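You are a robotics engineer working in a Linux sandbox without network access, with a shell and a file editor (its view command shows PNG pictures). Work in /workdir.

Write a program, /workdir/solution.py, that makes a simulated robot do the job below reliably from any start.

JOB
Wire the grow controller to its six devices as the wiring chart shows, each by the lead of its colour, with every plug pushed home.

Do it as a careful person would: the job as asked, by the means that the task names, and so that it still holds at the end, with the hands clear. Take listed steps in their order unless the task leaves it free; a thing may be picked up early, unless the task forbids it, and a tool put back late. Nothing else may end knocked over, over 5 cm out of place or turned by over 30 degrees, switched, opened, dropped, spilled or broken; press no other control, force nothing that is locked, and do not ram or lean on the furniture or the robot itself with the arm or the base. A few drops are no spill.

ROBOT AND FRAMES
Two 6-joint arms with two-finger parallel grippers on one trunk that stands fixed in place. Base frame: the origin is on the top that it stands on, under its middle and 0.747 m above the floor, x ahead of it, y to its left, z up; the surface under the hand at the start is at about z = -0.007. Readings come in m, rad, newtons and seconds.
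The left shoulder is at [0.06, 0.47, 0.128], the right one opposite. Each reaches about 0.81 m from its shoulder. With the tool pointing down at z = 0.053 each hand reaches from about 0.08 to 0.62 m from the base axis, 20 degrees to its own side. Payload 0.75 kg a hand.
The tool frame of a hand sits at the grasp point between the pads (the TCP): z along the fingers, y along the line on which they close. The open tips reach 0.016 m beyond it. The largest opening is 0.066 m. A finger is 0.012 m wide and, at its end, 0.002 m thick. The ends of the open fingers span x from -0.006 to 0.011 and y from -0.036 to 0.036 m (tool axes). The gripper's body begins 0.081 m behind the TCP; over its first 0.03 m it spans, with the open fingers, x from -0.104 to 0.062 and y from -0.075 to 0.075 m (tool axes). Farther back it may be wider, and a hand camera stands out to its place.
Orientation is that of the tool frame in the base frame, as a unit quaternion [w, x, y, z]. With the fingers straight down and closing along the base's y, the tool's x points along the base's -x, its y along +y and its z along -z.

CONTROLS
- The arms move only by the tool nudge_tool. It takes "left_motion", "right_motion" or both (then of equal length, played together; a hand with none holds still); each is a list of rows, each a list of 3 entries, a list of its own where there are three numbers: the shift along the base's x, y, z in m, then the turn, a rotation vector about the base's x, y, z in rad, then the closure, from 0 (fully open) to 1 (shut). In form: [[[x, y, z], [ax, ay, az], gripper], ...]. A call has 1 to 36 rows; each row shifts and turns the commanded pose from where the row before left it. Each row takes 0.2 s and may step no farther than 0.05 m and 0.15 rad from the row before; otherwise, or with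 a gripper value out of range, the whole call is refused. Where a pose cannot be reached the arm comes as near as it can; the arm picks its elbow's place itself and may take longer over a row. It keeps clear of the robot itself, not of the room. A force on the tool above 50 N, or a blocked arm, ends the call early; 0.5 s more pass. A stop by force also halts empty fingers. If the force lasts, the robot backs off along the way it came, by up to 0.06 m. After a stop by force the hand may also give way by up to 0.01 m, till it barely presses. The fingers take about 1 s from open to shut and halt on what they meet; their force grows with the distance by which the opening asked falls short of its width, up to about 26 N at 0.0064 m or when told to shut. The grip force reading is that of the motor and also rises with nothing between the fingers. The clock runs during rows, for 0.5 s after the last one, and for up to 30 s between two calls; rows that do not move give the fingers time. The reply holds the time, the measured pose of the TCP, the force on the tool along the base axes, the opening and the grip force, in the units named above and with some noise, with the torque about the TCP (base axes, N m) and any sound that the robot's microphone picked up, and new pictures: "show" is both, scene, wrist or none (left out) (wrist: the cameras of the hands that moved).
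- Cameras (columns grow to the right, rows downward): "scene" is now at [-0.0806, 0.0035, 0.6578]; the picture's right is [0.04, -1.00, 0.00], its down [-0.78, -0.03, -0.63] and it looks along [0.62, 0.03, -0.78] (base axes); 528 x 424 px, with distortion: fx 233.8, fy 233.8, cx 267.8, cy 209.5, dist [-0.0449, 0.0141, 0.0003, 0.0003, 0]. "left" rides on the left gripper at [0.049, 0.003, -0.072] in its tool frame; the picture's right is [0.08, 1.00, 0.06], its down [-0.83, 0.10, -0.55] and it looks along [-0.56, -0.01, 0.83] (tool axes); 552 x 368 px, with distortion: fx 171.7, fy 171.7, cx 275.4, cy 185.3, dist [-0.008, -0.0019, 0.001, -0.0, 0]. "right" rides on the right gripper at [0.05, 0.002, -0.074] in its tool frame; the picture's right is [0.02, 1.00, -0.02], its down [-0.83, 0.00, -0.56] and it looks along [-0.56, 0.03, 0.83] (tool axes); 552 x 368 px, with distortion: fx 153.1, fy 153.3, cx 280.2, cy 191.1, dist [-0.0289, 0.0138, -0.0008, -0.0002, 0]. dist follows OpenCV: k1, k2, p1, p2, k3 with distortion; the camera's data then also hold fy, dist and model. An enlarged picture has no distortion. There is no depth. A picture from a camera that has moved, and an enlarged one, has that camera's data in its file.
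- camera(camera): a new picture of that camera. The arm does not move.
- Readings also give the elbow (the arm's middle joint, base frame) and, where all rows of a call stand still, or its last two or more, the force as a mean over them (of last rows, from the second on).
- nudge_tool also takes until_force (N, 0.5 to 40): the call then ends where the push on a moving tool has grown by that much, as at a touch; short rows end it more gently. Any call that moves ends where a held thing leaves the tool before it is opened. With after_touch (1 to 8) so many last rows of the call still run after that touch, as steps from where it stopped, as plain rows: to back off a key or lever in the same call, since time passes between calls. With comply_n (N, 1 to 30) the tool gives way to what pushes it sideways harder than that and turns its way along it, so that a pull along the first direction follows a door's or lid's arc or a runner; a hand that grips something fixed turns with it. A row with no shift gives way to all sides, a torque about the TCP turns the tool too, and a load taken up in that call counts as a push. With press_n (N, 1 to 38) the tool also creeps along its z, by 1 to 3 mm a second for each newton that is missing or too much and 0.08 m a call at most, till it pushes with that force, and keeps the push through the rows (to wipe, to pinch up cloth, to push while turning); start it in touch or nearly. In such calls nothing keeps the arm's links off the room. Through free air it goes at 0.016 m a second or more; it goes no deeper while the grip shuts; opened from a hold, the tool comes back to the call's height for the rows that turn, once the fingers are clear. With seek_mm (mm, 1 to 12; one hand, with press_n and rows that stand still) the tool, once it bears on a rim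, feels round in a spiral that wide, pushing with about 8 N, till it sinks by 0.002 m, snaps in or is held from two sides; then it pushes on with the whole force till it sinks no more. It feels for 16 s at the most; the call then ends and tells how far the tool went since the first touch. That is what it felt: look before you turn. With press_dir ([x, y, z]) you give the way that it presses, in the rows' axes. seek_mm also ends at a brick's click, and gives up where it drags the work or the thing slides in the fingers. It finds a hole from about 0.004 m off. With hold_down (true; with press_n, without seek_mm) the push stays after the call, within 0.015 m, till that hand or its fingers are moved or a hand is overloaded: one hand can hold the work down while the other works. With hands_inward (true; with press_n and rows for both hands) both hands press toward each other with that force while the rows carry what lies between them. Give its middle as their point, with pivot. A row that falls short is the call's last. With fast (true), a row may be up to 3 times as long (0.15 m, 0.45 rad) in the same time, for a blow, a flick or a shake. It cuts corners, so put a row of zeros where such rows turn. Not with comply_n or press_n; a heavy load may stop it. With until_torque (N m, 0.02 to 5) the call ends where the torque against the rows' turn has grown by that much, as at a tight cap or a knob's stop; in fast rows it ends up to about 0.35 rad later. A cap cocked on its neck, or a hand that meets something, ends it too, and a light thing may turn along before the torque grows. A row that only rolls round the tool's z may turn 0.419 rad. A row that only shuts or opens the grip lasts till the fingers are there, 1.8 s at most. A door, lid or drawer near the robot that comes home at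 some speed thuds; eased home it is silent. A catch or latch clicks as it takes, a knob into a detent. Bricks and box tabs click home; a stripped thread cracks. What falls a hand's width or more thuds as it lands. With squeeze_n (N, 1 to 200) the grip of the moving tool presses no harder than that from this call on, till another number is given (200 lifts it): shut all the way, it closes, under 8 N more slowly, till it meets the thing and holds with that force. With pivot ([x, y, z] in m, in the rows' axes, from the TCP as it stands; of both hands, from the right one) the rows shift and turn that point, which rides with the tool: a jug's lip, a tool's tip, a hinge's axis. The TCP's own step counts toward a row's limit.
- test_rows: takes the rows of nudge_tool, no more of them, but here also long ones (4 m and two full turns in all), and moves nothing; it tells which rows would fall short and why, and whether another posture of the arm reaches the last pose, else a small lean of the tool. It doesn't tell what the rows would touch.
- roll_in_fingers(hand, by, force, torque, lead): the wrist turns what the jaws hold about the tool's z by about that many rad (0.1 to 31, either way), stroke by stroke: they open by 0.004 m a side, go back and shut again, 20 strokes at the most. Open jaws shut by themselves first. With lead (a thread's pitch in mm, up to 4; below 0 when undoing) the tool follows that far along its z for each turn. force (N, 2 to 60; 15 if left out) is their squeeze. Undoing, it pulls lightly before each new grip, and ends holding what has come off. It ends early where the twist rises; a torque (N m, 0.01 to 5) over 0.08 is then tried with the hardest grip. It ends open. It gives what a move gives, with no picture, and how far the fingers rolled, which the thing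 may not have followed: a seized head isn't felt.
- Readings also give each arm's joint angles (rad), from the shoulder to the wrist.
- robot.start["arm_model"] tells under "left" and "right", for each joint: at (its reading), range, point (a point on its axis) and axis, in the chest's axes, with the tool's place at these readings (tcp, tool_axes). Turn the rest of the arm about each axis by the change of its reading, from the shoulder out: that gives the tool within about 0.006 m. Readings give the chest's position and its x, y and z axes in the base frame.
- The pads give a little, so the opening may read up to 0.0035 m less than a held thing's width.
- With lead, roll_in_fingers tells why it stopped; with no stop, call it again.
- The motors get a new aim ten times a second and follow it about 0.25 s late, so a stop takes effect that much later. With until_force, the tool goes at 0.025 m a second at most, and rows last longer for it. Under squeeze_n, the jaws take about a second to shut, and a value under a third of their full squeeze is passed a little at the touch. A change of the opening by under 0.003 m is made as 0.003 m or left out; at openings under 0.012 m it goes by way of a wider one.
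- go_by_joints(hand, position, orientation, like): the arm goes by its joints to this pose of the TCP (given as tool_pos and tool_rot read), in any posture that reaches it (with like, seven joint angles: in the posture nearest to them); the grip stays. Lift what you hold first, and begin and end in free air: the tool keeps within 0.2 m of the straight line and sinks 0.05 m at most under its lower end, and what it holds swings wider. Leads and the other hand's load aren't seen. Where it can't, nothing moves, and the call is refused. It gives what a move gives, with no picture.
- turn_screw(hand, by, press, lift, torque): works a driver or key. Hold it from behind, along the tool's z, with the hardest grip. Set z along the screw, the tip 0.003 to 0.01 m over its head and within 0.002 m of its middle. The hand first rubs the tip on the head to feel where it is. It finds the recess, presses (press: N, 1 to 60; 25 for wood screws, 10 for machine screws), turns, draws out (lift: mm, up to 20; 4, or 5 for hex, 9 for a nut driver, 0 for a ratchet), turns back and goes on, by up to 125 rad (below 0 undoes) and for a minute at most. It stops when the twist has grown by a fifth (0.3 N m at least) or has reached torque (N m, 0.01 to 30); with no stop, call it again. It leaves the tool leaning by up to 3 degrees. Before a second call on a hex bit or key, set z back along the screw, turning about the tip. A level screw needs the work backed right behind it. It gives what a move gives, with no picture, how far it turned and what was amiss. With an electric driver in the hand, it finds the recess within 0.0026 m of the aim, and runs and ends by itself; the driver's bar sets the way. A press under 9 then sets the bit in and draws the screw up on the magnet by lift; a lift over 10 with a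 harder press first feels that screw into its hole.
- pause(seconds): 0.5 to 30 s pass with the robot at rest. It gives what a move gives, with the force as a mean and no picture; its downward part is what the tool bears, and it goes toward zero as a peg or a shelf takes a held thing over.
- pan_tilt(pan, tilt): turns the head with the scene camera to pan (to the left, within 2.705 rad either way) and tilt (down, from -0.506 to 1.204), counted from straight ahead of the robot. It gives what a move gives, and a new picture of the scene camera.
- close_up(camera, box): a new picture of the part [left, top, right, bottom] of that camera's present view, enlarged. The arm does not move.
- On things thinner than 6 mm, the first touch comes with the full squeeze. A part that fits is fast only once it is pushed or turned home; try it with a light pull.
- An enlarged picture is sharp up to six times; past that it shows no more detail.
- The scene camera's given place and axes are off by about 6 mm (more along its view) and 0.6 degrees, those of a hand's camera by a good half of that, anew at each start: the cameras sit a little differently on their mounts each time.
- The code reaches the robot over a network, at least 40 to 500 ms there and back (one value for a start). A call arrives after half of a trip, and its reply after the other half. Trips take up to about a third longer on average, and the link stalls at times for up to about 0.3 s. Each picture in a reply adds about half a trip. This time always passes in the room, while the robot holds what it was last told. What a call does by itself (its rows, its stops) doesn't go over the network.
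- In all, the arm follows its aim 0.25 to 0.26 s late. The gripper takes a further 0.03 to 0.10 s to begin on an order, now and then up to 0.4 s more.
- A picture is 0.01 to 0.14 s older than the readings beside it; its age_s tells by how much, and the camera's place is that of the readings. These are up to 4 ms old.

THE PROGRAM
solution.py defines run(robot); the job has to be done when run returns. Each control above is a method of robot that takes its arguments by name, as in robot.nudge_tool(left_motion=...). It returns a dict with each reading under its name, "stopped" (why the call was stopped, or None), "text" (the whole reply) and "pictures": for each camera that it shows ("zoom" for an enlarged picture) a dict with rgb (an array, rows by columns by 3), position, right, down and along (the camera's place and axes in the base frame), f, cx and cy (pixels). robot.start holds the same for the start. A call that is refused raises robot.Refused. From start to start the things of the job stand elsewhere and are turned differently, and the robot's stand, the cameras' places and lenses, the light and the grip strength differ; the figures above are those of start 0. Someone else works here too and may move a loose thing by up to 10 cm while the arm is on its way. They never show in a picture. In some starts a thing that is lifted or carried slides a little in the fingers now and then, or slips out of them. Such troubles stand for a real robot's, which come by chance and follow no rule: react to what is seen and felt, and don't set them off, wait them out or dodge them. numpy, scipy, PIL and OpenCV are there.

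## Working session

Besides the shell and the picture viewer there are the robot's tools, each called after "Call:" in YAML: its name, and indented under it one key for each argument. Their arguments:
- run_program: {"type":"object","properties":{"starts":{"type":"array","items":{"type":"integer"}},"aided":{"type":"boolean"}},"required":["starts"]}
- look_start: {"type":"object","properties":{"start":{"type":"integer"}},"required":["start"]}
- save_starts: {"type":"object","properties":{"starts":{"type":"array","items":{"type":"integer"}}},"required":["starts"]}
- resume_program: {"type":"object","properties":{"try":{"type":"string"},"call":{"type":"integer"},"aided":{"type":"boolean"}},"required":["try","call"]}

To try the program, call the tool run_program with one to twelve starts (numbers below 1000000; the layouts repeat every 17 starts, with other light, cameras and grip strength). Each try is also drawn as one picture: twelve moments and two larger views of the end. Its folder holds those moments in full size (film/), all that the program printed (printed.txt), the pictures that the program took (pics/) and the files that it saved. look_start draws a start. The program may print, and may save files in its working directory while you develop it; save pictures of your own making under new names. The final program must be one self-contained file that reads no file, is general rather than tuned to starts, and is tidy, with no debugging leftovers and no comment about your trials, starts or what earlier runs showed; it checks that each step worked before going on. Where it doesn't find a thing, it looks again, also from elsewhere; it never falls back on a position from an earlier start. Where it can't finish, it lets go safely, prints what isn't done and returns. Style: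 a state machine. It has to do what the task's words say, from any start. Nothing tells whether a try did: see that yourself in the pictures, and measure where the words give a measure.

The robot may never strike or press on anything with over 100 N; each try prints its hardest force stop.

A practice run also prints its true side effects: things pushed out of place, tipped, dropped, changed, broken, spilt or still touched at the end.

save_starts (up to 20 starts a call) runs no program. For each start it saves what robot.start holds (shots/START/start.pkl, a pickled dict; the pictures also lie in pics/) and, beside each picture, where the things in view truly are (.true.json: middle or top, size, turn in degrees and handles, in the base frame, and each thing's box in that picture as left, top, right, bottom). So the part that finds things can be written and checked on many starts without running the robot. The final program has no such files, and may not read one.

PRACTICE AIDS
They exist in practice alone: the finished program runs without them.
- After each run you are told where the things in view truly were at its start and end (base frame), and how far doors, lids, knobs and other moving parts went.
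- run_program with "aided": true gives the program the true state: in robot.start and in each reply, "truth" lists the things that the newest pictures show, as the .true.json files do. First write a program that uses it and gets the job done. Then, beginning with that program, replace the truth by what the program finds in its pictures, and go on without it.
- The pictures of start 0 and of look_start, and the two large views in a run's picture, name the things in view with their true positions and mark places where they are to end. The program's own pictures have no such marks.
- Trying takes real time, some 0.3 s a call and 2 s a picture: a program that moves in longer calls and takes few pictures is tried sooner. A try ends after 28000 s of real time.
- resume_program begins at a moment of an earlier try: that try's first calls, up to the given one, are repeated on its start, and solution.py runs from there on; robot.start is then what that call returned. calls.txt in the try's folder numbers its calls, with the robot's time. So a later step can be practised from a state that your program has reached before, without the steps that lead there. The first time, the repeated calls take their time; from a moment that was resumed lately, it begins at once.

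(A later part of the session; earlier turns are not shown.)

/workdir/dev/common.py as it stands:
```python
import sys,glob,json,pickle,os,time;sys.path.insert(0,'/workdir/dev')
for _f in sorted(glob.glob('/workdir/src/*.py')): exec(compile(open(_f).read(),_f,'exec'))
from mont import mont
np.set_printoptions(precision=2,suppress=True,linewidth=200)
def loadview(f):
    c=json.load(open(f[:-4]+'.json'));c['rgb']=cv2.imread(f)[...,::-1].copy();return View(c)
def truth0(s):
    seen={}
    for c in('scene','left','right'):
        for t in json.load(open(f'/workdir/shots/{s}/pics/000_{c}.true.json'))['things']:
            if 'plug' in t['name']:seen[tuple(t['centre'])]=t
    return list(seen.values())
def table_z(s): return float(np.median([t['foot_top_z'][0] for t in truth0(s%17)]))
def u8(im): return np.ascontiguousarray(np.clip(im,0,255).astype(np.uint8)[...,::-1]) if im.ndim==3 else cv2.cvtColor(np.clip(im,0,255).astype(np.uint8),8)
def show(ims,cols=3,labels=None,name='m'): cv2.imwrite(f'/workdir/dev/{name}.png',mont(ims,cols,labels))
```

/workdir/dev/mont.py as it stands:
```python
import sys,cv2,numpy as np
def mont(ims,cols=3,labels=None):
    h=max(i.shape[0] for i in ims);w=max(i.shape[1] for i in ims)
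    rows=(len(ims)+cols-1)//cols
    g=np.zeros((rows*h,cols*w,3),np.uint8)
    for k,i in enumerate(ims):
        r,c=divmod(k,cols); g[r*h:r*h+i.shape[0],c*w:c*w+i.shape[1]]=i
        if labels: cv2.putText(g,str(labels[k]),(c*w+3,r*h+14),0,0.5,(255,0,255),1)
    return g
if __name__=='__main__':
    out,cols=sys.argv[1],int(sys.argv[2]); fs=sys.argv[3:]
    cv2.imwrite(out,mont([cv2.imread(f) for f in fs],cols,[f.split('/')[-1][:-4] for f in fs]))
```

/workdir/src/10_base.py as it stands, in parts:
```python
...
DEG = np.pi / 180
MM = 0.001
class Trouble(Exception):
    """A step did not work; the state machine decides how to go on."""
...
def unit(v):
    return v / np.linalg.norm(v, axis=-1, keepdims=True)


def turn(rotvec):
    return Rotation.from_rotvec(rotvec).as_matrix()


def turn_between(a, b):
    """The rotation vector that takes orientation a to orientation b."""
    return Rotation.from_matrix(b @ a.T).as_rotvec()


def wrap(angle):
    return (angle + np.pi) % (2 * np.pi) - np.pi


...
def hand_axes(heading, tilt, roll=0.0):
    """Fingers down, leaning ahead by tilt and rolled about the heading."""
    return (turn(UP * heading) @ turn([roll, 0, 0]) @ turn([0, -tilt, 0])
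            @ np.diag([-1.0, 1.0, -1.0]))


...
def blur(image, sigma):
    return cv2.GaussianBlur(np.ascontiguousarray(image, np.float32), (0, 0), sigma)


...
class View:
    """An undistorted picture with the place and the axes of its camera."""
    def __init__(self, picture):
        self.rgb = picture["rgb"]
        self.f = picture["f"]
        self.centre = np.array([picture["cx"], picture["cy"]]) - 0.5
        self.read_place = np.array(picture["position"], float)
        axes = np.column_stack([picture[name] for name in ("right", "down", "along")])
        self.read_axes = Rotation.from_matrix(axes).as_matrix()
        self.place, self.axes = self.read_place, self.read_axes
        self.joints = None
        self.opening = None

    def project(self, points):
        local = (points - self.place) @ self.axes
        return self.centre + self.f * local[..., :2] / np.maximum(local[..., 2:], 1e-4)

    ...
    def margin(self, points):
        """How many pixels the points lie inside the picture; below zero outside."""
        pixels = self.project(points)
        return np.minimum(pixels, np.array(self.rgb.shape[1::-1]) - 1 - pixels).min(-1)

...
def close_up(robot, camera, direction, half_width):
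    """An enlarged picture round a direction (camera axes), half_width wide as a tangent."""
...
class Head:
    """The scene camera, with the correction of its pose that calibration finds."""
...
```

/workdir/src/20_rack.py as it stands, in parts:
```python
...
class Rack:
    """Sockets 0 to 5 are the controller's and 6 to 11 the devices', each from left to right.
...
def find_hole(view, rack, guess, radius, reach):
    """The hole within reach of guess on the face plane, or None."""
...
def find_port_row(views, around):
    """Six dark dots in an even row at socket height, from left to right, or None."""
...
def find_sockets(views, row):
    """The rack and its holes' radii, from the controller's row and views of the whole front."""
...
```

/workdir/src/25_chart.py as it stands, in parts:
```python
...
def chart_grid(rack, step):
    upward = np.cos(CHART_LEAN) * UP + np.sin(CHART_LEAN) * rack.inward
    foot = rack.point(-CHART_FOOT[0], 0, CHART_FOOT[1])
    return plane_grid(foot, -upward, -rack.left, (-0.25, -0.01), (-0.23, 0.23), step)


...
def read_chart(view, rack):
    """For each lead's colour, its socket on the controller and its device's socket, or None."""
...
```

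```bash
cd /workdir
cat > src/30_arm.py <<'E'
# ---------------------------------------------------------------- the arms

JOINTS = [0, 1, 3, 4, 5, 6]             # the entries of the readings that are real joints
FULL_OPENING = 0.066
FINGER_END = np.array([0.004, 0.0, 0.0155])     # the middle of the tips' edges, tool frame
MAX_ROWS = 36


class Chain:
    """The kinematics of one arm."""

    def __init__(self, model, chest):
        self.axis = unit(np.array(model["axis"], float)[JOINTS])
        self.point = np.array(model["point"])[JOINTS] + chest
        self.at = np.array(model["at"])[JOINTS]
        self.low, self.high = np.array(model["range"])[JOINTS].T
        self.tcp = np.array(model["tcp"]) + chest
        self.tool_axes = Rotation.from_matrix(np.transpose(model["tool_axes"])).as_matrix()
        self.cross = np.cross(np.eye(3), self.axis[:, None])

    def links(self, joints):
        """The tool's place and axes, and a point on each joint's axis with its direction."""
        angle = (joints - self.at)[:, None, None]
        turns = (np.eye(3) + np.sin(angle) * self.cross
                 + (1 - np.cos(angle)) * self.cross @ self.cross)
        rotation, shift, points, axes = np.eye(3), np.zeros(3), [], []
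        for point, axis, own in zip(self.point, self.axis, turns):
            points.append(rotation @ point + shift)
            axes.append(rotation @ axis)
            rotation = rotation @ own
            shift = points[-1] - rotation @ point
        return (rotation @ self.tcp + shift, rotation @ self.tool_axes,
                np.array(points), np.array(axes))

    def miss(self, joints, place, axes):
        """What is left from these joints to a pose, and how each joint changes the pose."""
        now_place, now_axes, points, directions = self.links(joints)
        jacobian = np.hstack([np.cross(directions, now_place - points), directions]).T
        return np.r_[place - now_place, turn_between(now_axes, axes)], jacobian

    def solve(self, place, axes, seed):
        """The joints for a pose, or None where it is out of reach."""
        joints = seed.copy()
        twist = self.links(seed)[1].T @ axes
        joints[5] += (np.arctan2(twist[1, 0] - twist[0, 1], twist[0, 0] + twist[1, 1])
                      * np.sign(self.axis[5] @ self.tool_axes[:, 2]))
        for _ in range(25):
            miss, jacobian = self.miss(joints, place, axes)
            if np.abs(miss).max() < 1e-6:
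                joints[5] = wrap(joints[5])
                return joints if self.room(joints) > 0 else None
            step = np.linalg.solve(jacobian.T @ jacobian + 1e-7 * np.eye(6), jacobian.T @ miss)
            joints += step / max(1.0, np.abs(step).max() / 0.4)
        return None

    def room(self, joints):
        return np.minimum(joints - self.low, self.high - joints).min()


class Play:
    """How far each joint's command has to lead it, learnt from the moves made so far."""

    FRICTION = np.array([3.5, 18.0, 6.0, 5.0, 6.0, 4.0]) / 1000
    SPREAD = np.array([2.0, 6.0, 10.0, 4.0, 6.0, 2.0]) / 1000
    SCATTER = 0.002

    def __init__(self):
        self.samples = []

    def learn(self, joints, senses, leads):
        self.samples = self.samples[-119:] + [(joints, senses, leads)]

    def leads(self, path, senses):
        leads = senses * self.FRICTION
        if not self.samples:
            return leads
        joints, old_senses, old_leads = map(np.array, zip(*self.samples))

        def likeness(a, b, a_senses, b_senses):
            near = np.exp(-((a[:, None, :5] - b[:, :5]) ** 2).sum(2) / 0.6)
            return (1 + 0.3 * near) * (1 + 0.2 * np.outer(a_senses, b_senses))

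        for k in range(6):
            moved = old_senses[:, k] != 0
            where, sense = joints[moved], old_senses[moved, k]
            noise = np.eye(len(sense)) * (self.SCATTER / self.SPREAD[k]) ** 2
            weights = np.linalg.solve(likeness(where, where, sense, sense) + noise,
                                      old_leads[moved, k] - sense * self.FRICTION[k])
            leads[:, k] += likeness(path, where, senses[:, k], sense) @ weights
        return leads


class Arm:
    """One arm with its hand camera. Poses are true ones, as far as calibration knows them.

    error: the joints' offsets, the camera's turn about the fingertips, and shifts of the
    shoulder and of the tool.
    """

    def __init__(self, robot, side):
        self.robot, self.side = robot, side
        self.sign = 1 if side == "left" else -1
        self.chain = Chain(robot.start["arm_model"][side], robot.start["chest position"])
        self.play = Play()
        self.error = np.zeros(15)
        self.closure = 0.0
        self.read(robot.start)
        self.command = self.joints.copy()
        camera = View(robot.start["pictures"][side])
        place, axes = self.chain.links(self.joints)[:2]
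        self.mount_place = (camera.place - place) @ axes
        self.mount_axes = axes.T @ camera.axes

    def read(self, reply):
        """Takes in a reply. Its joint angles are coarse, so the tool's pose refines them."""
        joints = np.array(reply[f"{self.side}_joint angles"], float)[JOINTS]
        axes = Rotation.from_quat(np.roll(reply[f"{self.side}_tool_rot"], -1)).as_matrix()
        miss, jacobian = self.chain.miss(joints, reply[f"{self.side}_tool_pos"], axes)
        weighted = jacobian.T / np.repeat([0.1 * MM, 0.0007], 3) ** 2
        self.joints = joints + np.linalg.solve(weighted @ jacobian + np.eye(6) / 0.0007 ** 2,
                                               weighted @ miss)
        self.opening = reply[f"{self.side}_grip_width"]

    def pose_at(self, joints, error):
        place, axes = self.chain.links(joints + error[:6])[:2]
        return place + error[9:12] + axes @ error[12:], axes

    @property
    def pose(self):
        return self.pose_at(self.joints, self.error)

    def joints_for(self, place, axes, seed=None):
        seed = self.chain.at if seed is None else seed
        joints = self.chain.solve(place - self.error[9:12] - axes @ self.error[12:], axes,
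                                  seed + self.error[:6])
        return None if joints is None else joints - self.error[:6]

    def camera_in_hand(self, view, error):
        twist = turn(error[6:9])
        return FINGER_END + twist @ (self.mount_place - FINGER_END), twist @ view.hand_axes

    def camera_pose(self, view, error):
        place, axes = self.pose_at(view.joints, error)
        mount_place, mount_axes = self.camera_in_hand(view, error)
        return place + axes @ mount_place, axes @ mount_axes

    def correct(self, view):
        view.place, view.axes = self.camera_pose(view, self.error)
        return view

    def look(self, point, half_width):
        place, axes = self.pose
        direction = ((point - place) @ axes - self.mount_place) @ self.mount_axes
        view = close_up(self.robot, self.side, direction, half_width)
        view.joints, view.opening = self.joints, self.opening
        view.hand_axes = self.chain.links(self.joints)[1].T @ view.read_axes
        return self.correct(view)

    def send(self, commands, **options):
        """Plays joint commands as rows; tells why the robot stopped, or None."""
        poses = [self.chain.links(joints)[:2] for joints in [self.command, *commands]]
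        rows = [[(b[0] - a[0]).tolist(), turn_between(a[1], b[1]).tolist(), self.closure]
                for a, b in zip(poses, poses[1:])]
        for first in range(0, len(rows), MAX_ROWS):
            motion = {f"{self.side}_motion": rows[first:first + MAX_ROWS]}
            reply = self.robot.nudge_tool(**motion, **options)
            self.read(reply)
            if reply["stopped"]:
                self.command = self.joints.copy()
                return reply["stopped"]
        self.command = commands[-1]
        return None

    def path_to(self, place, axes, stride):
        """Joints along a straight line to a pose, easing off toward its end."""
        goal = self.joints_for(place, axes)
        if goal is None:
            raise Trouble(f"the {self.side} hand cannot reach there")
        start = self.pose[0]
        length = max(np.linalg.norm(place - start) / stride, np.abs(goal - self.joints).max() / 0.1,
                     np.linalg.norm(turn_between(self.pose[1], axes)) / 0.1)
        speeds = np.r_[np.ones(int(length)), 0.7, 0.3] if length > 0.3 else np.ones(1)
        path = []
        for part in np.cumsum(speeds) / speeds.sum():
            between = self.joints + part * (goal - self.joints)
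            joints = self.joints_for(start + part * (place - start),
                                     self.pose_at(between, self.error)[1], between)
            path.append(between if joints is None else joints)
        return np.array(path)

    def move(self, place, axes=None, stride=0.035, free=True, **options):
        """Moves straight to a pose. Only a free move, with no contact, teaches the play."""
        path = self.path_to(place, self.pose[1] if axes is None else axes, stride)
        senses, anchor = np.zeros_like(path), self.joints
        for k, joints in enumerate(path):
            moving = np.abs(joints - anchor) > 0.0008
            senses[k] = np.where(moving, np.sign(joints - anchor), senses[k - 1])
            anchor = np.where(moving, joints, anchor)
        before = self.joints
        stopped = self.send(np.where(senses, path + self.play.leads(path, senses), self.command),
                            **options)
        if free and stopped:
            raise Trouble(f"the {self.side} arm was stopped: {stopped}")
        if free:
            run_up = (senses[-1] * (self.joints - np.vstack([before, path[:-1]]))).max(0)
            self.play.learn(self.joints, senses[-1] * (run_up > 0.003), self.command - self.joints)
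        return stopped

    def settle(self, place, axes, tolerance, tries=4):
        """Moves on till the tool is within tolerance of a pose; tells whether it is."""
        for _ in range(tries):
            if np.linalg.norm(self.pose[0] - place) < tolerance:
                return True
            self.move(place, axes, stride=0.02)
        return np.linalg.norm(self.pose[0] - place) < tolerance

    def open_to(self, opening):
        """Sets the opening for the rows to come."""
        self.closure = float(np.clip(1 - opening / FULL_OPENING, 0, 1))

    def grip(self, opening):
        rows = 1 + int(5 * abs(opening - self.opening) / FULL_OPENING)
        self.open_to(opening)
        return self.send([self.command] * rows)


E
cat > src/40_calibration.py <<'E'
# ---------------------------------------------------------------- calibration

ARM_DOUBT = np.r_[np.array([1.5, 1.5, 1.5, 3, 3, 3]) * DEG, [0.5 * DEG] * 3, [0.7 * MM] * 6]
HEAD_DOUBT = np.r_[[0.6 * DEG] * 3, 5 * MM, 5 * MM, 10 * MM]
RACK_DOUBT = np.r_[0.05, 0.05, 0.02, 0.1, 0.005, np.tile([0.7 * MM, 0.02, 3 * MM], 6)]


def finger_edges(opening):
    """The outline of both fingertips (tool frame) as edges that have the finger on their right."""
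    edges = []
    for side in (1, -1):
        near = FINGER_END + [0.005, side * opening / 2, 0]
        far, outer = near - [0.0098, 0, 0], near + [0, side * 0.002, 0]
        outline = [(far + 0.022 * np.array([-0.1, 0, -1]), far), (far, near),
                   (outer, outer + 0.018 * np.array([0.28, side * 0.27, -1]))]
        edges += [edge[::side] for edge in outline]
    return np.array(edges)


def hidden_by_hand(arm, view, points, margin):
    """Whether the fingers or the palm, grown by margin, stand between the camera and points."""
    place, axes = arm.pose_at(view.joints, arm.error)
    ahead = (points - place) @ axes - arm.mount_place
    hidden = np.zeros(points.shape[:-1], bool)
    for x in (-0.004, 0.003, 0.009, 0.015):
        part = (x - arm.mount_place[0]) / np.minimum(ahead[..., :1], -1e-6)
        _, y, z = np.moveaxis(arm.mount_place + part * ahead, -1, 0)
        up, out = FINGER_END[2] - z, np.abs(y) - view.opening / 2
        finger = ((up > max(0, (x - 0.009) / 0.28) - margin) & (out > -margin)
                  & (out < 0.002 + 0.3 * up + margin))
        hidden |= (part[..., 0] < 1) & (finger | (up > 0.06))
    return hidden


def locate_camera(arm, views):
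    """Corrects the camera's place on the hand so that the fingers' outline fits the views."""
    def contrast(shifts, greys, gap):
        total = 0
        for view, grey in zip(views, greys):
            place, axes = arm.pose_at(view.joints, arm.error)
            edges = place + finger_edges(view.opening) @ axes.T
            along = unit(np.diff(view.project(edges), axis=1)[:, 0])
            inward = np.tile(along[:, ::-1] * [-1, 1], (10, 1))
            points = np.linspace(edges[:, 0], edges[:, 1], 12)[1:-1].reshape(-1, 3)
            pixels = view.project(points - (shifts * MM @ axes.T)[:, None])
            outside, inside = (
                ndimage.map_coordinates(grey, (pixels + way * inward).T[::-1], order=1,
                                        mode="nearest") for way in (-gap, gap))
            total += np.tanh(outside - inside).mean(0) / len(views)
        return total

    logs = [np.log(view.rgb.max(2) + 15.0) for view in views]
    coarse, fine = [blur(log, 3) for log in logs], [blur(log, 1.2) for log in logs]
    shifts = np.mgrid[-12:13, -9:10, -14:15].reshape(3, -1).T
    start = shifts[contrast(shifts, coarse, 4).argmax()]
    fit = minimize(lambda shift: -contrast(shift[None], fine, 1.5)[0], start, method="Nelder-Mead",
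                   options={"initial_simplex": start + 0.7 * np.eye(4, 3), "xatol": 0.02})
    if -fit.fun < 0.2:
        raise Trouble(f"the {arm.side} camera does not show the fingers")
    arm.mount_place = arm.mount_place + fit.x * MM


class Calibration:
    """Fits the rack and the errors of head and arms to all sightings of the sockets."""

    def __init__(self, head, arms, rack, radii):
        self.eyes, self.rack, self.radii = [head, *arms], rack, radii
        self.doubt = np.r_[HEAD_DOUBT, ARM_DOUBT, ARM_DOUBT, RACK_DOUBT]
        self.first_shape = rack.shape
        self.state = np.zeros(len(self.doubt))
        self.sightings = []

    def add(self, eye, view, holes):
        """holes: for some sockets, a point on the ray along which the view shows it."""
        if holes:
            rays = unit((np.array(list(holes.values())) - view.place) @ view.axes)
            self.sightings.append((eye, view, list(holes), rays))

    def sight(self, eye, view, reach, sockets=range(12)):
        """Adds the sockets that a view shows near their expected places; tells how many."""
        holes = {}
        for number in sockets:
            socket = self.rack.sockets[number]
            facing = unit(socket - view.place) @ self.rack.inward
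            pixels = self.radii[number] * view.f * facing / np.linalg.norm(socket - view.place)
            if (view.margin(socket) < 8 or pixels < 1.5 or facing < 0.35
                    or isinstance(eye, Arm) and hidden_by_hand(eye, view, socket, 4 * MM)):
                continue
            hole = find_hole(view, self.rack, socket, self.radii[number], reach)
            if hole is not None:
                holes[number] = hole
        self.add(eye, view, holes)
        return len(holes)

    def unpack(self, state):
        *errors, shape = np.split(state * self.doubt, [6, 21, 36])
        return dict(zip(self.eyes, errors)), Rack(self.first_shape + shape)

    def misses(self, state):
        """By how much each sighting's ray misses its socket, in units of the usual scatter."""
        errors, rack = self.unpack(state)
        misses = []
        for eye, view, sockets, rays in self.sightings:
            place, axes = eye.camera_pose(view, errors[eye])
            local = (rack.sockets[sockets] - place) @ axes
            scatter = np.hypot(0.2 * MM, 0.25 * local[:, 2:] / view.f)
            misses.append(np.cross(local, rays) / scatter)
        return np.vstack(misses)

    def solve(self):
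        def residuals(state):
            misses = self.misses(state)
            tamed = misses / (1 + (misses ** 2).sum(1, keepdims=True) / 9) ** 0.25
            return np.r_[tamed.ravel(), state]

        self.state = least_squares(residuals, self.state, method="lm", ftol=1e-4).x
        errors, self.rack = self.unpack(self.state)
        for eye, error in errors.items():
            eye.error = error
        return np.median(np.linalg.norm(self.misses(self.state), axis=1))


E
sed -i 's/^        self.joints = None$/        self.joints = self.opening = self.hand_axes = None/; /^        self.opening = None$/d' src/10_base.py
python - <<'E'
import json,glob
for f in sorted(glob.glob('/workdir/runs/007_start9/pics/00[2-4]*.json')):
    if 'true' not in f: print(f[-16:],json.load(open(f)))
E
```

```text
s/002_scene.json {'position': [-0.0839, -0.0001, 0.6536], 'right': [-0.0013, -1.0, 0.0], 'down': [-0.8131, 0.001, -0.5821], 'along': [0.5821, -0.0007, -0.8131], 'f': 224.4, 'cx': 265.2, 'cy': 219.4, 'fy': 225.2, 'dist': [-0.0689, 0.0211, 0.0013, -0.0006, 0], 'model': 'radial', 'age_s': 0.027}
cs/003_zoom.json {'position': [-0.0838, -0.0001, 0.6536], 'right': [-0.0013, -1.0, 0.0], 'down': [-0.813, 0.001, -0.5822], 'along': [0.5822, -0.0007, -0.813], 'f': 881.6, 'cx': 486.0, 'cy': 227.1, 'age_s': 0.039}
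cs/004_zoom.json {'position': [-0.0838, -0.0001, 0.6536], 'right': [-0.0013, -1.0, 0.0], 'down': [-0.813, 0.001, -0.5822], 'along': [0.5822, -0.0007, -0.813], 'f': 879.2, 'cx': 43.4, 'cy': 227.6, 'age_s': 0.031}
```

```bash
cd /workdir; cat > src/35_room.py <<'E'
SIDE_ROOM = 0.60                        # the table reaches so far to either side of the rack's middle
PALM = np.array([(x, y, z) for x in (-0.104, -0.06, -0.02, 0.02, 0.062)
                 for y in (-0.075, -0.04, 0.0, 0.04, 0.075) for z in (-0.081, -0.111)])
LINK_RADIUS = 0.04


def box_distance(points, low, high):
    beyond = np.maximum(low - points, points - high)
    return np.linalg.norm(np.maximum(beyond, 0), axis=-1) + np.minimum(beyond.max(-1), 0)


def clearance(arm, rack, joints):
    """The least gap between the arm, without its fingers, and rack, chart, table and wall."""
    place, axes, pivots, _ = arm.chain.links(joints + arm.error[:6])
    links = np.vstack([np.linspace(pivots[2], pivots[4], 5), (place + 3 * pivots[4]) / 4])
    points = rack.local(np.vstack([place + PALM @ axes.T, links]))
    devices = box_distance(points, [0, -RACK_HALF_LENGTH, -1],
                           [1, RACK_HALF_LENGTH, DEVICE_HEIGHT - SOCKET_HEIGHT])
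    on_chart = (points - [CHART_FOOT[0], 0, CHART_FOOT[1]]) @ turn([0, CHART_LEAN, 0])
    chart = box_distance(on_chart, [-0.02, -0.25, -1], [1, 0.25, 0.32])
    gaps = np.min([devices, chart, points[:, 2] + SOCKET_HEIGHT, SIDE_ROOM - points[:, 1]], axis=0)
    return min(gaps[:len(PALM)].min(), gaps[len(PALM):].min() - LINK_RADIUS)


def reachable(arm, rack, place, axes, gap):
    joints = arm.joints_for(place, axes)
    return (joints is not None and arm.chain.room(joints) > 0.08
            and clearance(arm, rack, joints) > gap)


E
cat > src/70_job.py <<'E'
# ---------------------------------------------------------------- the job

HEAD_TILT = 0.92
TRAVEL_HEIGHT = 0.055                   # of the tool over the sockets: the palm clears the rack
WORK_TILT = 20 * DEG


class Job:
    def __init__(self, robot):
        self.robot = robot
        self.head = Head(robot)
        self.arms = [Arm(robot, "left"), Arm(robot, "right")]
        self.calibration = None
        self.wiring = None

    @property
    def rack(self):
        return self.calibration.rack

    def park(self, arm):
        """Takes the hand up and aside, out of the head's view and the other arm's way."""
        spot = np.array([0.30, arm.sign * 0.37, 0.28])
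        if np.linalg.norm(arm.pose[0] - spot) > 0.04:
            arm.move(spot, hand_axes(0, 0))

    def survey(self):
        for arm in self.arms:
            self.park(arm)
        for pan in (0.0, 0.3, -0.3):
            self.head.aim(pan, HEAD_TILT)
            if self.find_rack(turn(UP * pan) @ [0.38, 0.0, SOCKET_HEIGHT - 0.005]):
                return "calibrate"
        raise Trouble("the sockets or the chart were not found")

    def find_rack(self, around):
        head = self.head
        row = find_port_row([head.look(around + [0, y, 0], 0.25) for y in (0.09, -0.09)], around)
        if row is None:
            return False
        along = unit(row[0] - row[-1])
        views = [head.look(row.mean(0) + left * along, 0.2) for left in (0.25, 0.0, -0.25)]
        found = find_sockets(views, row)
        if found is None:
            return False
        self.calibration = Calibration(head, self.arms, *found)
        for view in views:
            self.calibration.sight(head, view, 2 * MM)
        chart = head.look(chart_grid(self.rack, 0.01).mean((0, 1)), 0.45)
        self.wiring = read_chart(chart, self.rack)
        return self.wiring is not None

    def viewpoint(self, arm, left, heading, low):
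        """A pose from which the hand's camera shows the sockets round a point of the front."""
        axes = hand_axes(self.rack.heading + heading, WORK_TILT if low else 30 * DEG)
        if low:
            return self.rack.point(0.06, left, 0.03), axes
        sight = 0.24 * unit(np.array([-0.2, 0.0, 1.0]))
        return self.rack.point(0, left, 0) - axes @ (arm.mount_place + sight), axes

    def calibrate_arm(self, arm):
        calibration = self.calibration
        over_table = self.rack.point(0.14, arm.sign * 0.15, 0.09)
        arm.move(over_table, hand_axes(self.rack.heading, 0))
        views = []
        for opening in (0.02, 0.045):
            arm.grip(opening)
            views.append(arm.look(arm.pose[0], 0.5))
        locate_camera(arm, views)
        arm.open_to(FULL_OPENING)
        for left in (0.02, 0.06, -0.03):
            arm.move(*self.viewpoint(arm, arm.sign * left, 0, low=False))
            view = arm.look(self.rack.centre, 0.65)
            row = find_port_row([view], self.rack.centre)
            if row is not None:
                break
        else:
            raise Trouble(f"the {arm.side} camera does not find the controller")
        calibration.add(arm, view, dict(enumerate(row)))
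        calibration.solve()
        calibration.sightings.pop()
        calibration.sight(arm, arm.correct(view), 4 * MM)
        for left, heading, low in ((0.08, 0.7, False), (0.08, -0.7, False), (0.2, 0.0, False),
                                   (0.29, 0.0, True), (0.12, 0.0, True), (0.0, 0.0, True)):
            pose = self.viewpoint(arm, arm.sign * left, arm.sign * heading, low)
            if reachable(arm, self.rack, *pose, gap=0.015):
                arm.move(*pose)
                view = arm.look(self.rack.point(0, arm.sign * left, 0), 0.7)
                calibration.sight(arm, view, 8 * MM)
                scatter = calibration.solve()
        if scatter > 3:
            raise Trouble(f"the {arm.side} arm's calibration does not fit")

    def calibrate(self):
        for arm in self.arms:
            self.calibrate_arm(arm)
            self.park(arm)
        return "choose"


E
cat > dev/harness.py <<'E'

# ======== dev harness (not part of the final program)
import pickle, sys, time, traceback
np.set_printoptions(precision=2, suppress=True, linewidth=220)
LOG=[];KEEP={}
def dbg(*a): print(*a,file=_logf);_logf.flush()
def keep(tag,**kw): LOG.append(dict(tag=tag,call=Spy.n,**kw))
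class Spy:
    n=0;last=None;truth={}
    def __init__(s,robot): s._r=robot;s.start=robot.start;s.Refused=robot.Refused;s.note(robot.start)
    def note(s,r):
        t=r.get('truth')
        if t: Spy.truth=[x for x in (t['things'] if isinstance(t,dict) else t) if 'plug' in x['name']]
    def __getattr__(s,name):
        f=getattr(s._r,name)
        def g(**kw):
            t=time.time();r=f(**kw);Spy.n+=1;s.note(r)
            if 'time' in r: Spy.last=r
            LOG.append(dict(tag='call',call=Spy.n,name=name,kw=kw,dt=time.time()-t,r={k:v for k,v in r.items() if k!='pictures'}))
            if r['stopped']: dbg('  [%d] STOP'%Spy.n,r['stopped'])
            for l in r['text'].split('\n'):
                if 'sound' in l.lower() or 'heard' in l.lower(): dbg('  [%d]'%Spy.n,l[:200])
            return r
        return g
def wrapf(owner,name,after):
    f=owner[name] if isinstance(owner,dict) else getattr(owner,name)
    def g(*a,**kw):
        out=f(*a,**kw);after(out,*a,**kw);return out
    if isinstance(owner,dict): owner[name]=g
    else: setattr(owner,name,g)
def _mv(out,arm,place,axes=None,**kw):
    e=(arm.pose[0]-place)/MM;keep('move',side=arm.side,q=arm.joints,cmd=arm.command,err=e,kw=kw,sense=arm.play.samples[-1][1] if arm.play.samples else None)
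    if VERBOSE: dbg('  [%d] move'%Spy.n,arm.side,np.round(place/MM),'err',np.round(e,1),'w %.1f'%(arm.opening/MM))
VERBOSE=True
wrapf(Arm,'move',_mv)
def _sv(out,c):
    m=np.linalg.norm(c.misses(c.state),axis=1);e=c.sightings[-1][0]
    dbg('solve n',len(m),c.sightings[-1][2],'med %.2f max %.1f'%(out,m.max()),np.degrees(e.error[:9]),e.error[9:]/MM,'rack',c.rack.centre/MM)
wrapf(Calibration,'solve',_sv)
_lc=locate_camera
def locate_camera(arm,views):
    m=arm.mount_place.copy();keep('fingers',side=arm.side,views=views,mount=m);_lc(arm,views);dbg('camera',arm.side,m/MM,'shift',(arm.mount_place-m)/MM)
def run(robot):
    global _logf
    _logf=open('log.txt','w');t=time.time();LOG.clear();Spy.n=0
    try: main(Spy(robot))
    except Exception: dbg(traceback.format_exc());print('EXC',traceback.format_exc()[-300:])
    finally:
        dbg('calls',Spy.n,'real %.0f'%(time.time()-t),'sim',Spy.last and Spy.last['time'])
        def plain(o):
            if isinstance(o,dict): return {k:plain(v) for k,v in o.items()}
            if isinstance(o,(list,tuple)): return [plain(v) for v in o]
            if hasattr(o,'__dict__'): return {'__class__':type(o).__name__,**{k:plain(v) for k,v in o.__dict__.items() if k!='robot'}}
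            return o
        pickle.dump(plain(LOG),open('log.pkl','wb'))
E
cat >> dev/common.py <<'E'
def revive(o):
    if isinstance(o,dict):
        if '__class__' in o:
            x=object.__new__(globals()[o['__class__']]);x.__dict__.update({k:revive(v) for k,v in o.items() if k!='__class__'});return x
        return {k:revive(v) for k,v in o.items()}
    if isinstance(o,list): return [revive(v) for v in o]
    return o
def loadlog(d,tag=None): return [revive(e) for e in pickle.load(open(d+'/log.pkl','rb')) if tag is None or e['tag']==tag]
E
cat > dev/build.sh <<'E'
#!/bin/bash
# usage: dev/build.sh [experiment.py]   (no argument: the clean final program)
cd /workdir
if [ -n "$1" ]; then cat src/*.py dev/harness.py "$1" > solution.py; else cat src/*.py > solution.py; fi
python -c "import ast;ast.parse(open('solution.py').read())" && wc -l solution.py
E
chmod +x dev/build.sh
cat > dev/e_cal.py <<'E'
def main(robot):
    job=Job(robot);job.survey();dbg(job.wiring,job.calibration.radii);job.calibrate()
    views=[job.head.look(job.rack.point(b,l,-.03),0.25) for b in(.09,.27) for l in(.3,0,-.3)]
    keep('cal',cal=job.calibration,views=views)
E
dev/build.sh dev/e_cal.py
```

```text
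875 solution.py
```

Call:
run_program:
  starts: [17,30]
  aided: true

```text
start 17: the program ran to its end; ended at 74 s after 53 calls; force stops 0; side effects: none; picture: runs/009_start17/film.png
truly, at the start (base frame, m): red lead middle [0.208, 0.208, -0.004]; red plug middle [0.293, 0.205, 0.0], turned -121.0 degrees; red plug middle [0.309, 0.166, 0.0], turned -103.0 degrees; blue lead middle [0.287, -0.073, -0.003]; blue plug middle [0.393, -0.015, 0.0], turned -71.0 degrees; blue plug middle [0.369, -0.122, 0.0], turned -97.0 degrees; yellow lead middle [0.249, 0.367, -0.004]; yellow plug middle [0.338, 0.302, 0.0], turned -138.0 degrees; yellow plug middle [0.291, 0.291, 0.0], turned -130.0 degrees; black lead middle [0.358, -0.283, -0.004]; black plug middle [0.441, -0.218, 0.0], turned -61.0 degrees; black plug middle [0.436, -0.246, 0.0], turned -39.0 degrees; white lead middle [0.295, 0.056, -0.004]; white plug middle [0.388, 0.079, 0.0], turned -100.0 degrees; white plug middle [0.399, 0.032, 0.0], turned -90.0 degrees; green lead middle [0.328, -0.122, -0.004]
truly, at the end (base frame, m): red lead middle [0.208, 0.208, -0.004]; red plug middle [0.293, 0.205, 0.0], turned -121.0 degrees; red plug middle [0.309, 0.166, 0.0], turned -103.0 degrees; blue lead middle [0.287, -0.073, -0.003]; blue plug middle [0.393, -0.015, 0.0], turned -71.0 degrees; blue plug middle [0.369, -0.122, 0.0], turned -97.0 degrees; yellow lead middle [0.249, 0.367, -0.004]; yellow plug middle [0.338, 0.302, 0.0], turned -138.0 degrees; yellow plug middle [0.291, 0.291, 0.0], turned -130.0 degrees; black lead middle [0.358, -0.283, -0.004]; black plug middle [0.441, -0.218, 0.0], turned -61.0 degrees; black plug middle [0.436, -0.246, 0.0], turned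 -39.0 degrees; white lead middle [0.295, 0.056, -0.004]; white plug middle [0.388, 0.079, 0.0], turned -100.0 degrees; white plug middle [0.399, 0.032, 0.0], turned -90.0 degrees; green lead middle [0.328, -0.122, -0.004]

start 30: the program ran to its end; ended at 74 s after 55 calls; force stops 0; side effects: none; picture: runs/009_start30/film.png
truly, at the start (base frame, m): red lead middle [0.141, 0.175, -0.001]; red plug middle [0.238, 0.203, 0.003], turned -88.0 degrees; red plug middle [0.24, 0.155, 0.003], turned -88.0 degrees; blue lead middle [0.181, -0.025, 0.001]; blue plug middle [0.286, -0.015, 0.003], turned -84.0 degrees; blue plug middle [0.264, -0.081, 0.003], turned -110.0 degrees; yellow lead middle [0.04, 0.191, -0.001]; yellow plug middle [0.073, 0.28, 0.003], turned -40.0 degrees; yellow plug middle [0.144, 0.238, 0.003], turned -64.0 degrees; black lead middle [0.134, -0.204, -0.001]; black plug middle [0.238, -0.233, 0.003], turned -103.0 degrees; black plug middle [0.203, -0.261, 0.003], turned -116.0 degrees; white lead middle [0.159, 0.013, -0.001]; white plug middle [0.226, 0.069, 0.003], turned -64.0 degrees; white plug middle [0.253, 0.071, 0.003], turned -44.0 degrees; green lead middle [0.21, -0.162, -0.001]
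truly, at the end (base frame, m): red lead middle [0.141, 0.175, -0.001]; red plug middle [0.238, 0.203, 0.003], turned -88.0 degrees; red plug middle [0.24, 0.155, 0.003], turned -88.0 degrees; blue lead middle [0.181, -0.025, 0.001]; blue plug middle [0.286, -0.015, 0.003], turned -84.0 degrees; blue plug middle [0.264, -0.081, 0.003], turned -110.0 degrees; yellow lead middle [0.04, 0.191, -0.001]; yellow plug middle [0.073, 0.28, 0.003], turned -40.0 degrees; yellow plug middle [0.144, 0.238, 0.003], turned -64.0 degrees; black lead middle [0.134, -0.204, -0.001]; black plug middle [0.238, -0.233, 0.003], turned -103.0 degrees; black plug middle [0.203, -0.261, 0.003], turned -116.0 degrees; white lead middle [0.159, 0.013, -0.001]; white plug middle [0.226, 0.069, 0.003], turned -64.0 degrees; white plug middle [0.253, 0.071, 0.003], turned -44.0 degrees; green lead middle [0.21, -0.162, -0.001]
```

```bash
cd /workdir; cat runs/009_start17/log.txt; grep -v move runs/009_start30/log.txt
```

```text
  [1] move left [300. 370. 280.] err [-1.3  1.2  3. ] w 66.0
  [2] move right [ 300. -370.  280.] err [-2.3 -0.5  8. ] w 66.0
{'red': (1, 6), 'blue': (0, 7), 'yellow': (2, 8), 'green': (4, 11), 'black': (5, 9), 'white': (3, 10)} [0.0031, 0.0031, 0.0031, 0.0021, 0.0021, 0.0031, 0.0031, 0.0031, 0.0031, 0.0031, 0.0021, 0.0021]
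  [10] move left [296. 138. 119.] err [-1.   2.2 -4.7] w 66.0
camera left [ 47.83   2.41 -71.09] shift [-1.26 -3.27  6.08]
  [15] move left [365.  16. 176.] err [-1.6 -0.2 -7. ] w 65.6
solve n 19 [0, 1, 2, 3, 4, 5] med 0.13 max 1.3 [-0.08  0.1  -0.13  1.47 -0.6   2.02  0.01  0.01 -0.06] [-0.   -0.01 -0.01  0.01 -0.01  0.01] rack [451.44   6.27  32.12]
  [17] move left [372. 134. 179.] err [-2.1 -0.8 -4.7] w 65.6
solve n 23 [0, 1, 2, 8] med 0.12 max 0.3 [-0.71  0.19  0.05  2.52 -0.87  1.28 -0.08 -0.18 -0.04] [ 0.01 -0.01 -0.   -0.05 -0.    0.03] rack [452.79   8.09  26.13]
  [19] move left [345. 198. 173.] err [-1.3  0.3  1.8] w 65.6
solve n 27 [0, 6, 7, 8] med 0.14 max 0.4 [-0.82 -0.05  0.06  2.67 -0.74  0.93 -0.09 -0.27 -0.03] [ 0.01 -0.02 -0.01 -0.15  0.05  0.09] rack [452.69   8.86  28.46]
  [21] move left [361. 291.  58.] err [-2.6  1.1  1.4] w 65.6
solve n 29 [6, 7] med 0.16 max 0.5 [-0.86 -0.1  -0.32  2.43 -0.6   0.73 -0.05 -0.4  -0.02] [-0.01 -0.03 -0.02 -0.36 -0.03  0.17] rack [454.99   8.29  32.53]
  [23] move left [382. 121.  63.] err [-1.1  1.5 -3. ] w 65.6
solve n 31 [0, 8] med 0.20 max 0.6 [-0.81 -0.06 -0.22  2.46 -0.66  0.77 -0.04 -0.39 -0.02] [-0.01 -0.02 -0.02 -0.38  0.1   0.2 ] rack [454.23   8.2   31.4 ]
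  [25] move left [395.   2.  61.] err [-2.   0.8 -1.6] w 65.6
solve n 35 [1, 2, 3, 4] med 0.35 max 0.7 [-0.84  0.11 -0.36  2.45 -0.62  0.66  0.08 -0.4  -0.02] [-0.01 -0.   -0.02 -0.32  0.12  0.21] rack [454.49   7.92  30.78]
  [27] move left [300. 370. 280.] err [ 1.1 -2.1  4. ] w 65.6
  [28] move right [ 331. -156.  121.] err [-3.2 -5.6 -4.8] w 66.0
camera right [ 46.6    6.24 -71.19] shift [ 2.66 -2.85 -2.87]
  [33] move right [379. -24. 172.] err [-1.4  2.  -4.9] w 65.6
solve n 41 [0, 1, 2, 3, 4, 5] med 0.35 max 1.6 [ 0.22  0.02  0.18 -1.36  0.41 -2.1   0.01 -0.   -0.06] [ 0.   -0.01  0.01 -0.   -0.01 -0.  ] rack [454.13   7.64  30.73]
  [35] move right [395. -31. 171.] err [-0.6  3.1 -4. ] w 65.6
solve n 46 [2, 3, 4, 5, 9] med 0.30 max 0.7 [-0.05  0.16 -0.21 -0.81  0.58 -2.64 -0.03 -0.08 -0.07] [ 0.01 -0.01 -0.01 -0.08 -0.05  0.05] rack [454.25   7.73  30.79]
  [37] move right [ 411. -131.  172.] err [-3.2 -4.6 -9.3] w 65.6
solve n 49 [2, 5, 9] med 0.30 max 0.9 [-0.21  0.2  -0.29 -0.18  0.78 -2.81  0.01 -0.01 -0.09] [ 0.02 -0.17  0.15 -0.75  0.34  0.18] rack [452.74   7.37  29.22]
  [39] move right [ 395. -203.  170.] err [-3.7 -2.   0.6] w 65.6
solve n 52 [5, 9, 10] med 0.36 max 1.0 [-0.27 -0.25  0.07 -0.13  0.57 -3.    0.24  0.01 -0.1 ] [ 0.02  0.01 -0.05 -1.17  0.36  0.56] rack [453.31   6.89  31.2 ]
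  [41] move right [ 424. -288.   61.] err [-1.4 -2.4 -1.1] w 65.6
solve n 54 [10, 11] med 0.41 max 1.1 [-0.23 -0.3   0.08 -0.12  0.59 -2.98  0.21  0.06 -0.09] [ 0.03 -0.15 -0.1  -1.32  0.24  0.54] rack [452.95   6.92  31.56]
  [43] move right [ 406. -119.   62.] err [-0.   2.9  0.4] w 65.6
solve n 56 [5, 9] med 0.40 max 1.1 [-0.28 -0.29 -0.09 -0.09  0.7  -3.1   0.36  0.2  -0.12] [ 0.03 -0.18 -0.16 -1.34  1.08  0.44] rack [453.19   7.17  32.05]
  [45] move right [394.   1.  62.] err [-0.2 -3.2 -1. ] w 65.6
solve n 60 [1, 2, 3, 4] med 0.39 max 1.6 [-0.26 -0.26 -0.07 -0.11  0.68 -3.04  0.34  0.15 -0.12] [ 0.03 -0.2  -0.13 -1.24  0.93  0.43] rack [453.11   7.19  31.7 ]
  [47] move right [ 300. -370.  280.] err [ 6.7 -1.7 11.7] w 65.6
calls 53 real 56 sim 72.2
{'red': (1, 6), 'blue': (0, 7), 'yellow': (2, 8), 'green': (4, 11), 'black': (5, 9), 'white': (3, 10)} [0.0031, 0.0031, 0.0031, 0.0021, 0.0021, 0.0031, 0.0031, 0.0031, 0.0031, 0.0031, 0.0021, 0.0021]
camera left [ 49.84   4.51 -70.48] shift [ 0.4   0.99 -0.01]
solve n 18 [0, 1, 2, 3, 4, 5] med 0.22 max 1.0 [-0.34  0.79  0.06 -1.01  1.64 -0.6  -0.12 -0.01  0.02] [ 0.01 -0.04  0.01 -0.01 -0.04 -0.01] rack [315.95  52.92  28.39]
solve n 23 [0, 1, 2, 3, 8] med 0.15 max 0.4 [-0.34  0.23 -0.15 -0.37  1.86 -1.19  0.03 -0.22  0.03] [ 0.03 -0.02 -0.01 -0.08  0.07  0.06] rack [311.72  51.25  33.52]
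solve n 27 [0, 1, 2, 8] med 0.14 max 0.4 [-0.02 -0.06 -0.06 -0.61  2.22 -0.9  -0.05 -0.23  0.02] [ 0.03 -0.03 -0.03 -0.07  0.08  0.07] rack [309.98  52.3   36.83]
solve n 31 [0, 6, 7, 8] med 0.27 max 0.5 [ 0.06 -0.08  0.34 -0.37  1.97 -0.42 -0.15 -0.3  -0.01] [ 0.04 -0.07  0.   -0.62  0.5   0.46] rack [308.65  53.51  34.43]
solve n 33 [6, 7] med 0.28 max 0.8 [ 0.03 -0.13  0.13 -0.05  2.35 -0.56  0.11 -0.14 -0.  ] [ 0.05 -0.08 -0.   -0.87  0.46  0.41] rack [307.3   53.74  34.99]
solve n 35 [0, 8] med 0.31 max 0.9 [-0.06 -0.26  0.06  0.03  2.52 -0.59  0.13 -0.06  0.01] [ 0.06 -0.11 -0.01 -0.89  0.29  0.39] rack [307.63  54.2   35.8 ]
solve n 39 [1, 2, 3, 4] med 0.31 max 0.9 [-0.07 -0.2  -0.04  0.06  2.62 -0.68  0.22 -0.04  0.01] [ 0.05 -0.11 -0.01 -0.98  0.31  0.48] rack [307.42  54.18  36.  ]
camera right [ 51.42   5.23 -73.91] shift [-2.33  0.37 -2.6 ]
solve n 45 [0, 1, 2, 3, 4, 5] med 0.31 max 1.6 [ 0.24 -0.    0.62 -0.06  1.05 -2.11 -0.03  0.01 -0.06] [-0.   -0.03 -0.    0.01 -0.03 -0.  ] rack [307.32  54.19  35.97]
solve n 50 [2, 3, 4, 5, 9] med 0.25 max 0.9 [-0.16 -0.02  0.25  0.74  1.21 -2.92 -0.04 -0.18 -0.08] [ 0.   -0.05  0.   -0.05 -0.05  0.02] rack [307.6   54.41  35.94]
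solve n 53 [4, 5, 9] med 0.28 max 0.9 [-0.23 -0.14  0.17  1.37  1.63 -2.98 -0.1  -0.26 -0.09] [ 0.04 -0.02  0.08 -0.45  0.34  0.18] rack [305.65  53.21  35.69]
solve n 58 [4, 5, 9, 10, 11] med 0.30 max 1.0 [-0.41 -0.09  0.14  1.4   1.55 -3.27 -0.15 -0.18 -0.11] [ 0.01  0.18  0.17 -0.46  0.53  0.11] rack [306.74  53.51  35.37]
solve n 60 [10, 11] med 0.29 max 1.0 [-0.42 -0.09  0.15  1.42  1.55 -3.27 -0.16 -0.17 -0.11] [ 0.01  0.19  0.17 -0.5   0.5   0.08] rack [306.71  53.48  35.34]
solve n 62 [5, 9] med 0.30 max 1.0 [-0.41 -0.09  0.17  1.4   1.51 -3.24 -0.14 -0.2  -0.11] [ 0.01  0.19  0.18 -0.49  0.48  0.1 ] rack [306.75  53.52  35.27]
solve n 65 [2, 3, 4] med 0.35 max 1.0 [-0.4  -0.01  0.19  1.38  1.46 -3.18 -0.13 -0.26 -0.1 ] [ 0.01  0.2   0.29 -0.47  0.46 -0.03] rack [306.86  53.6   34.91]
calls 55 real 59 sim 72.7
```

```bash
cd /workdir
cat > dev/aid.py <<'E'
def tplugs(col): return [t for t in Spy.truth if t['name']==col+' plug']
def tnear(col,p): return min(tplugs(col),key=lambda t:np.linalg.norm(np.array(t['centre'])-p))
def tstr(col,p):
    try: t=tnear(col,p)
    except ValueError: return 'no truth'
    return '%s %s'%(np.array(t['centre'])/MM,{k:v for k,v in t.items() if k in('yaw','tilt','turn','yaw_deg','tilt_deg')})
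E
python - <<'E'
import json
t=json.load(open('/workdir/shots/0/pics/000_scene.true.json'))
print([x for x in t['things'] if 'plug' in x['name']][0]);print([x for x in t['things'] if 'white plug' in x['name']][0])
E
```

```text
{'name': 'red plug', 'centre': [0.293, 0.205, 0.0], 'size': [0.013, 0.013, 0.043], 'yaw': -121.0, 'tilt': 90, 'foot_top_z': [-0.007, 0.007], 'box': [207, 237, 217, 248]}
{'name': 'white plug', 'centre': [0.388, 0.079, 0.0], 'size': [0.013, 0.013, 0.047], 'yaw': -99.0, 'tilt': 90, 'foot_top_z': [-0.007, 0.007], 'box': [251, 215, 256, 226]}
```

```bash
cd /workdir; cat dev/aid.py > dev/e_ins.py; cat >> dev/e_ins.py <<'E'
def main(robot):
    global VERBOSE
    VERBOSE=False
    job=Job(robot);job.survey();arm=job.arms[0];job.calibrate_arm(arm);VERBOSE=True
    rack=job.rack;cal=job.calibration
    arm.move(rack.point(.12,.15,.06),hand_axes(0,WORK_TILT));arm.look(arm.pose[0]-.05*UP,.9)
    t=tnear('red',np.array([.309,.166,0]));c=np.array(t['centre']);h=(t['yaw']+90)*DEG;ax=hand_axes(h,WORK_TILT)
    G=hand_axes(0,WORK_TILT).T@np.array([0,0,-.0116]);D=hand_axes(0,WORK_TILT).T@[1,0,0]
    def snap(tag,hw=.4):
        v=arm.look(arm.pose[0]+arm.pose[1]@G,hw);keep('snap',name=tag,view=v,pose=arm.pose,rack=job.rack)
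        dbg('   ',tag,'grip pt',(arm.pose[0]+arm.pose[1]@G)/MM,'truth',tstr('red',arm.pose[0]),'F',Spy.last['left_wrist_force'])
    arm.open_to(.03);p=c-ax@G
    arm.move(p+.03*UP,ax);snap('hover');arm.settle(p+.008*UP,ax,.001);snap('low')
    for dz in (.004,.002,0,-.002,-.004): arm.move(p+dz*UP,ax,free=False)
    arm.grip(0);snap('gripped')
    arm.move(p+.06*UP,ax);snap('lifted')
    ax=hand_axes(rack.heading,WORK_TILT);S=rack.sockets[1];TIP=G+.0215*D;dbg('socket',S/MM)
    at=lambda d:S+d*rack.inward-ax@TIP
    arm.move(at(-.03)+.02*UP,ax);arm.move(at(-.015),ax);arm.settle(at(-.008),ax,.0007);snap('pre')
    for d in np.arange(-.004,.032,.003):
        arm.move(at(d),ax,free=False,stride=.004);snap('d%.0f'%(d/MM));dbg('      tip',rack.local(arm.pose[0]+arm.pose[1]@TIP)/MM-rack.local(S)/MM)
    arm.move(arm.pose[0]-.001*rack.inward,ax,free=False);arm.grip(.022);snap('open');arm.move(arm.pose[0]+.03*UP-.01*rack.inward);snap('away')
E
dev/build.sh dev/e_ins.py
```

```text
899 solution.py
```

Call:
run_program:
  starts: [17]
  aided: true

```text
start 17: the program ran to its end; ended at 48 s after 40 calls; force stops 0; side effects: gc red lead b is still touched; picture: runs/010_start17/film.png
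truly, at the start (base frame, m): red lead middle [0.208, 0.208, -0.004]; red plug middle [0.293, 0.205, 0.0], turned -121.0 degrees; red plug middle [0.309, 0.166, 0.0], turned -103.0 degrees; blue lead middle [0.287, -0.073, -0.003]; blue plug middle [0.393, -0.015, 0.0], turned -71.0 degrees; blue plug middle [0.369, -0.122, 0.0], turned -97.0 degrees; yellow lead middle [0.249, 0.367, -0.004]; yellow plug middle [0.338, 0.302, 0.0], turned -138.0 degrees; yellow plug middle [0.291, 0.291, 0.0], turned -130.0 degrees; black lead middle [0.358, -0.283, -0.004]; black plug middle [0.441, -0.218, 0.0], turned -61.0 degrees; black plug middle [0.436, -0.246, 0.0], turned -39.0 degrees; white lead middle [0.295, 0.056, -0.004]; white plug middle [0.388, 0.079, 0.0], turned -100.0 degrees; white plug middle [0.399, 0.032, 0.0], turned -90.0 degrees; green lead middle [0.328, -0.122, -0.004]
truly, at the end (base frame, m): red lead middle [0.208, 0.208, -0.004]; red plug middle [0.293, 0.205, 0.0], turned -121.0 degrees; red plug middle [0.309, 0.167, 0.0], turned -103.0 degrees; blue lead middle [0.287, -0.073, -0.003]; blue plug middle [0.393, -0.015, 0.0], turned -71.0 degrees; blue plug middle [0.369, -0.122, 0.0], turned -97.0 degrees; yellow lead middle [0.249, 0.367, -0.004]; yellow plug middle [0.338, 0.302, 0.0], turned -138.0 degrees; yellow plug middle [0.291, 0.291, 0.0], turned -130.0 degrees; black lead middle [0.358, -0.283, -0.004]; black plug middle [0.441, -0.218, 0.0], turned -61.0 degrees; black plug middle [0.436, -0.246, 0.0], turned -39.0 degrees; white lead middle [0.295, 0.056, -0.004]; white plug middle [0.388, 0.079, 0.0], turned -100.0 degrees; white plug middle [0.399, 0.032, 0.0], turned -90.0 degrees; green lead middle [0.328, -0.122, -0.004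]
EXC ;Spy.n+=1;s.note(r)
                    ~^^^^^^
           ~~~~~~~~~~~~^^
Refused: row 1 steps farther than a row can; nothing moved
```

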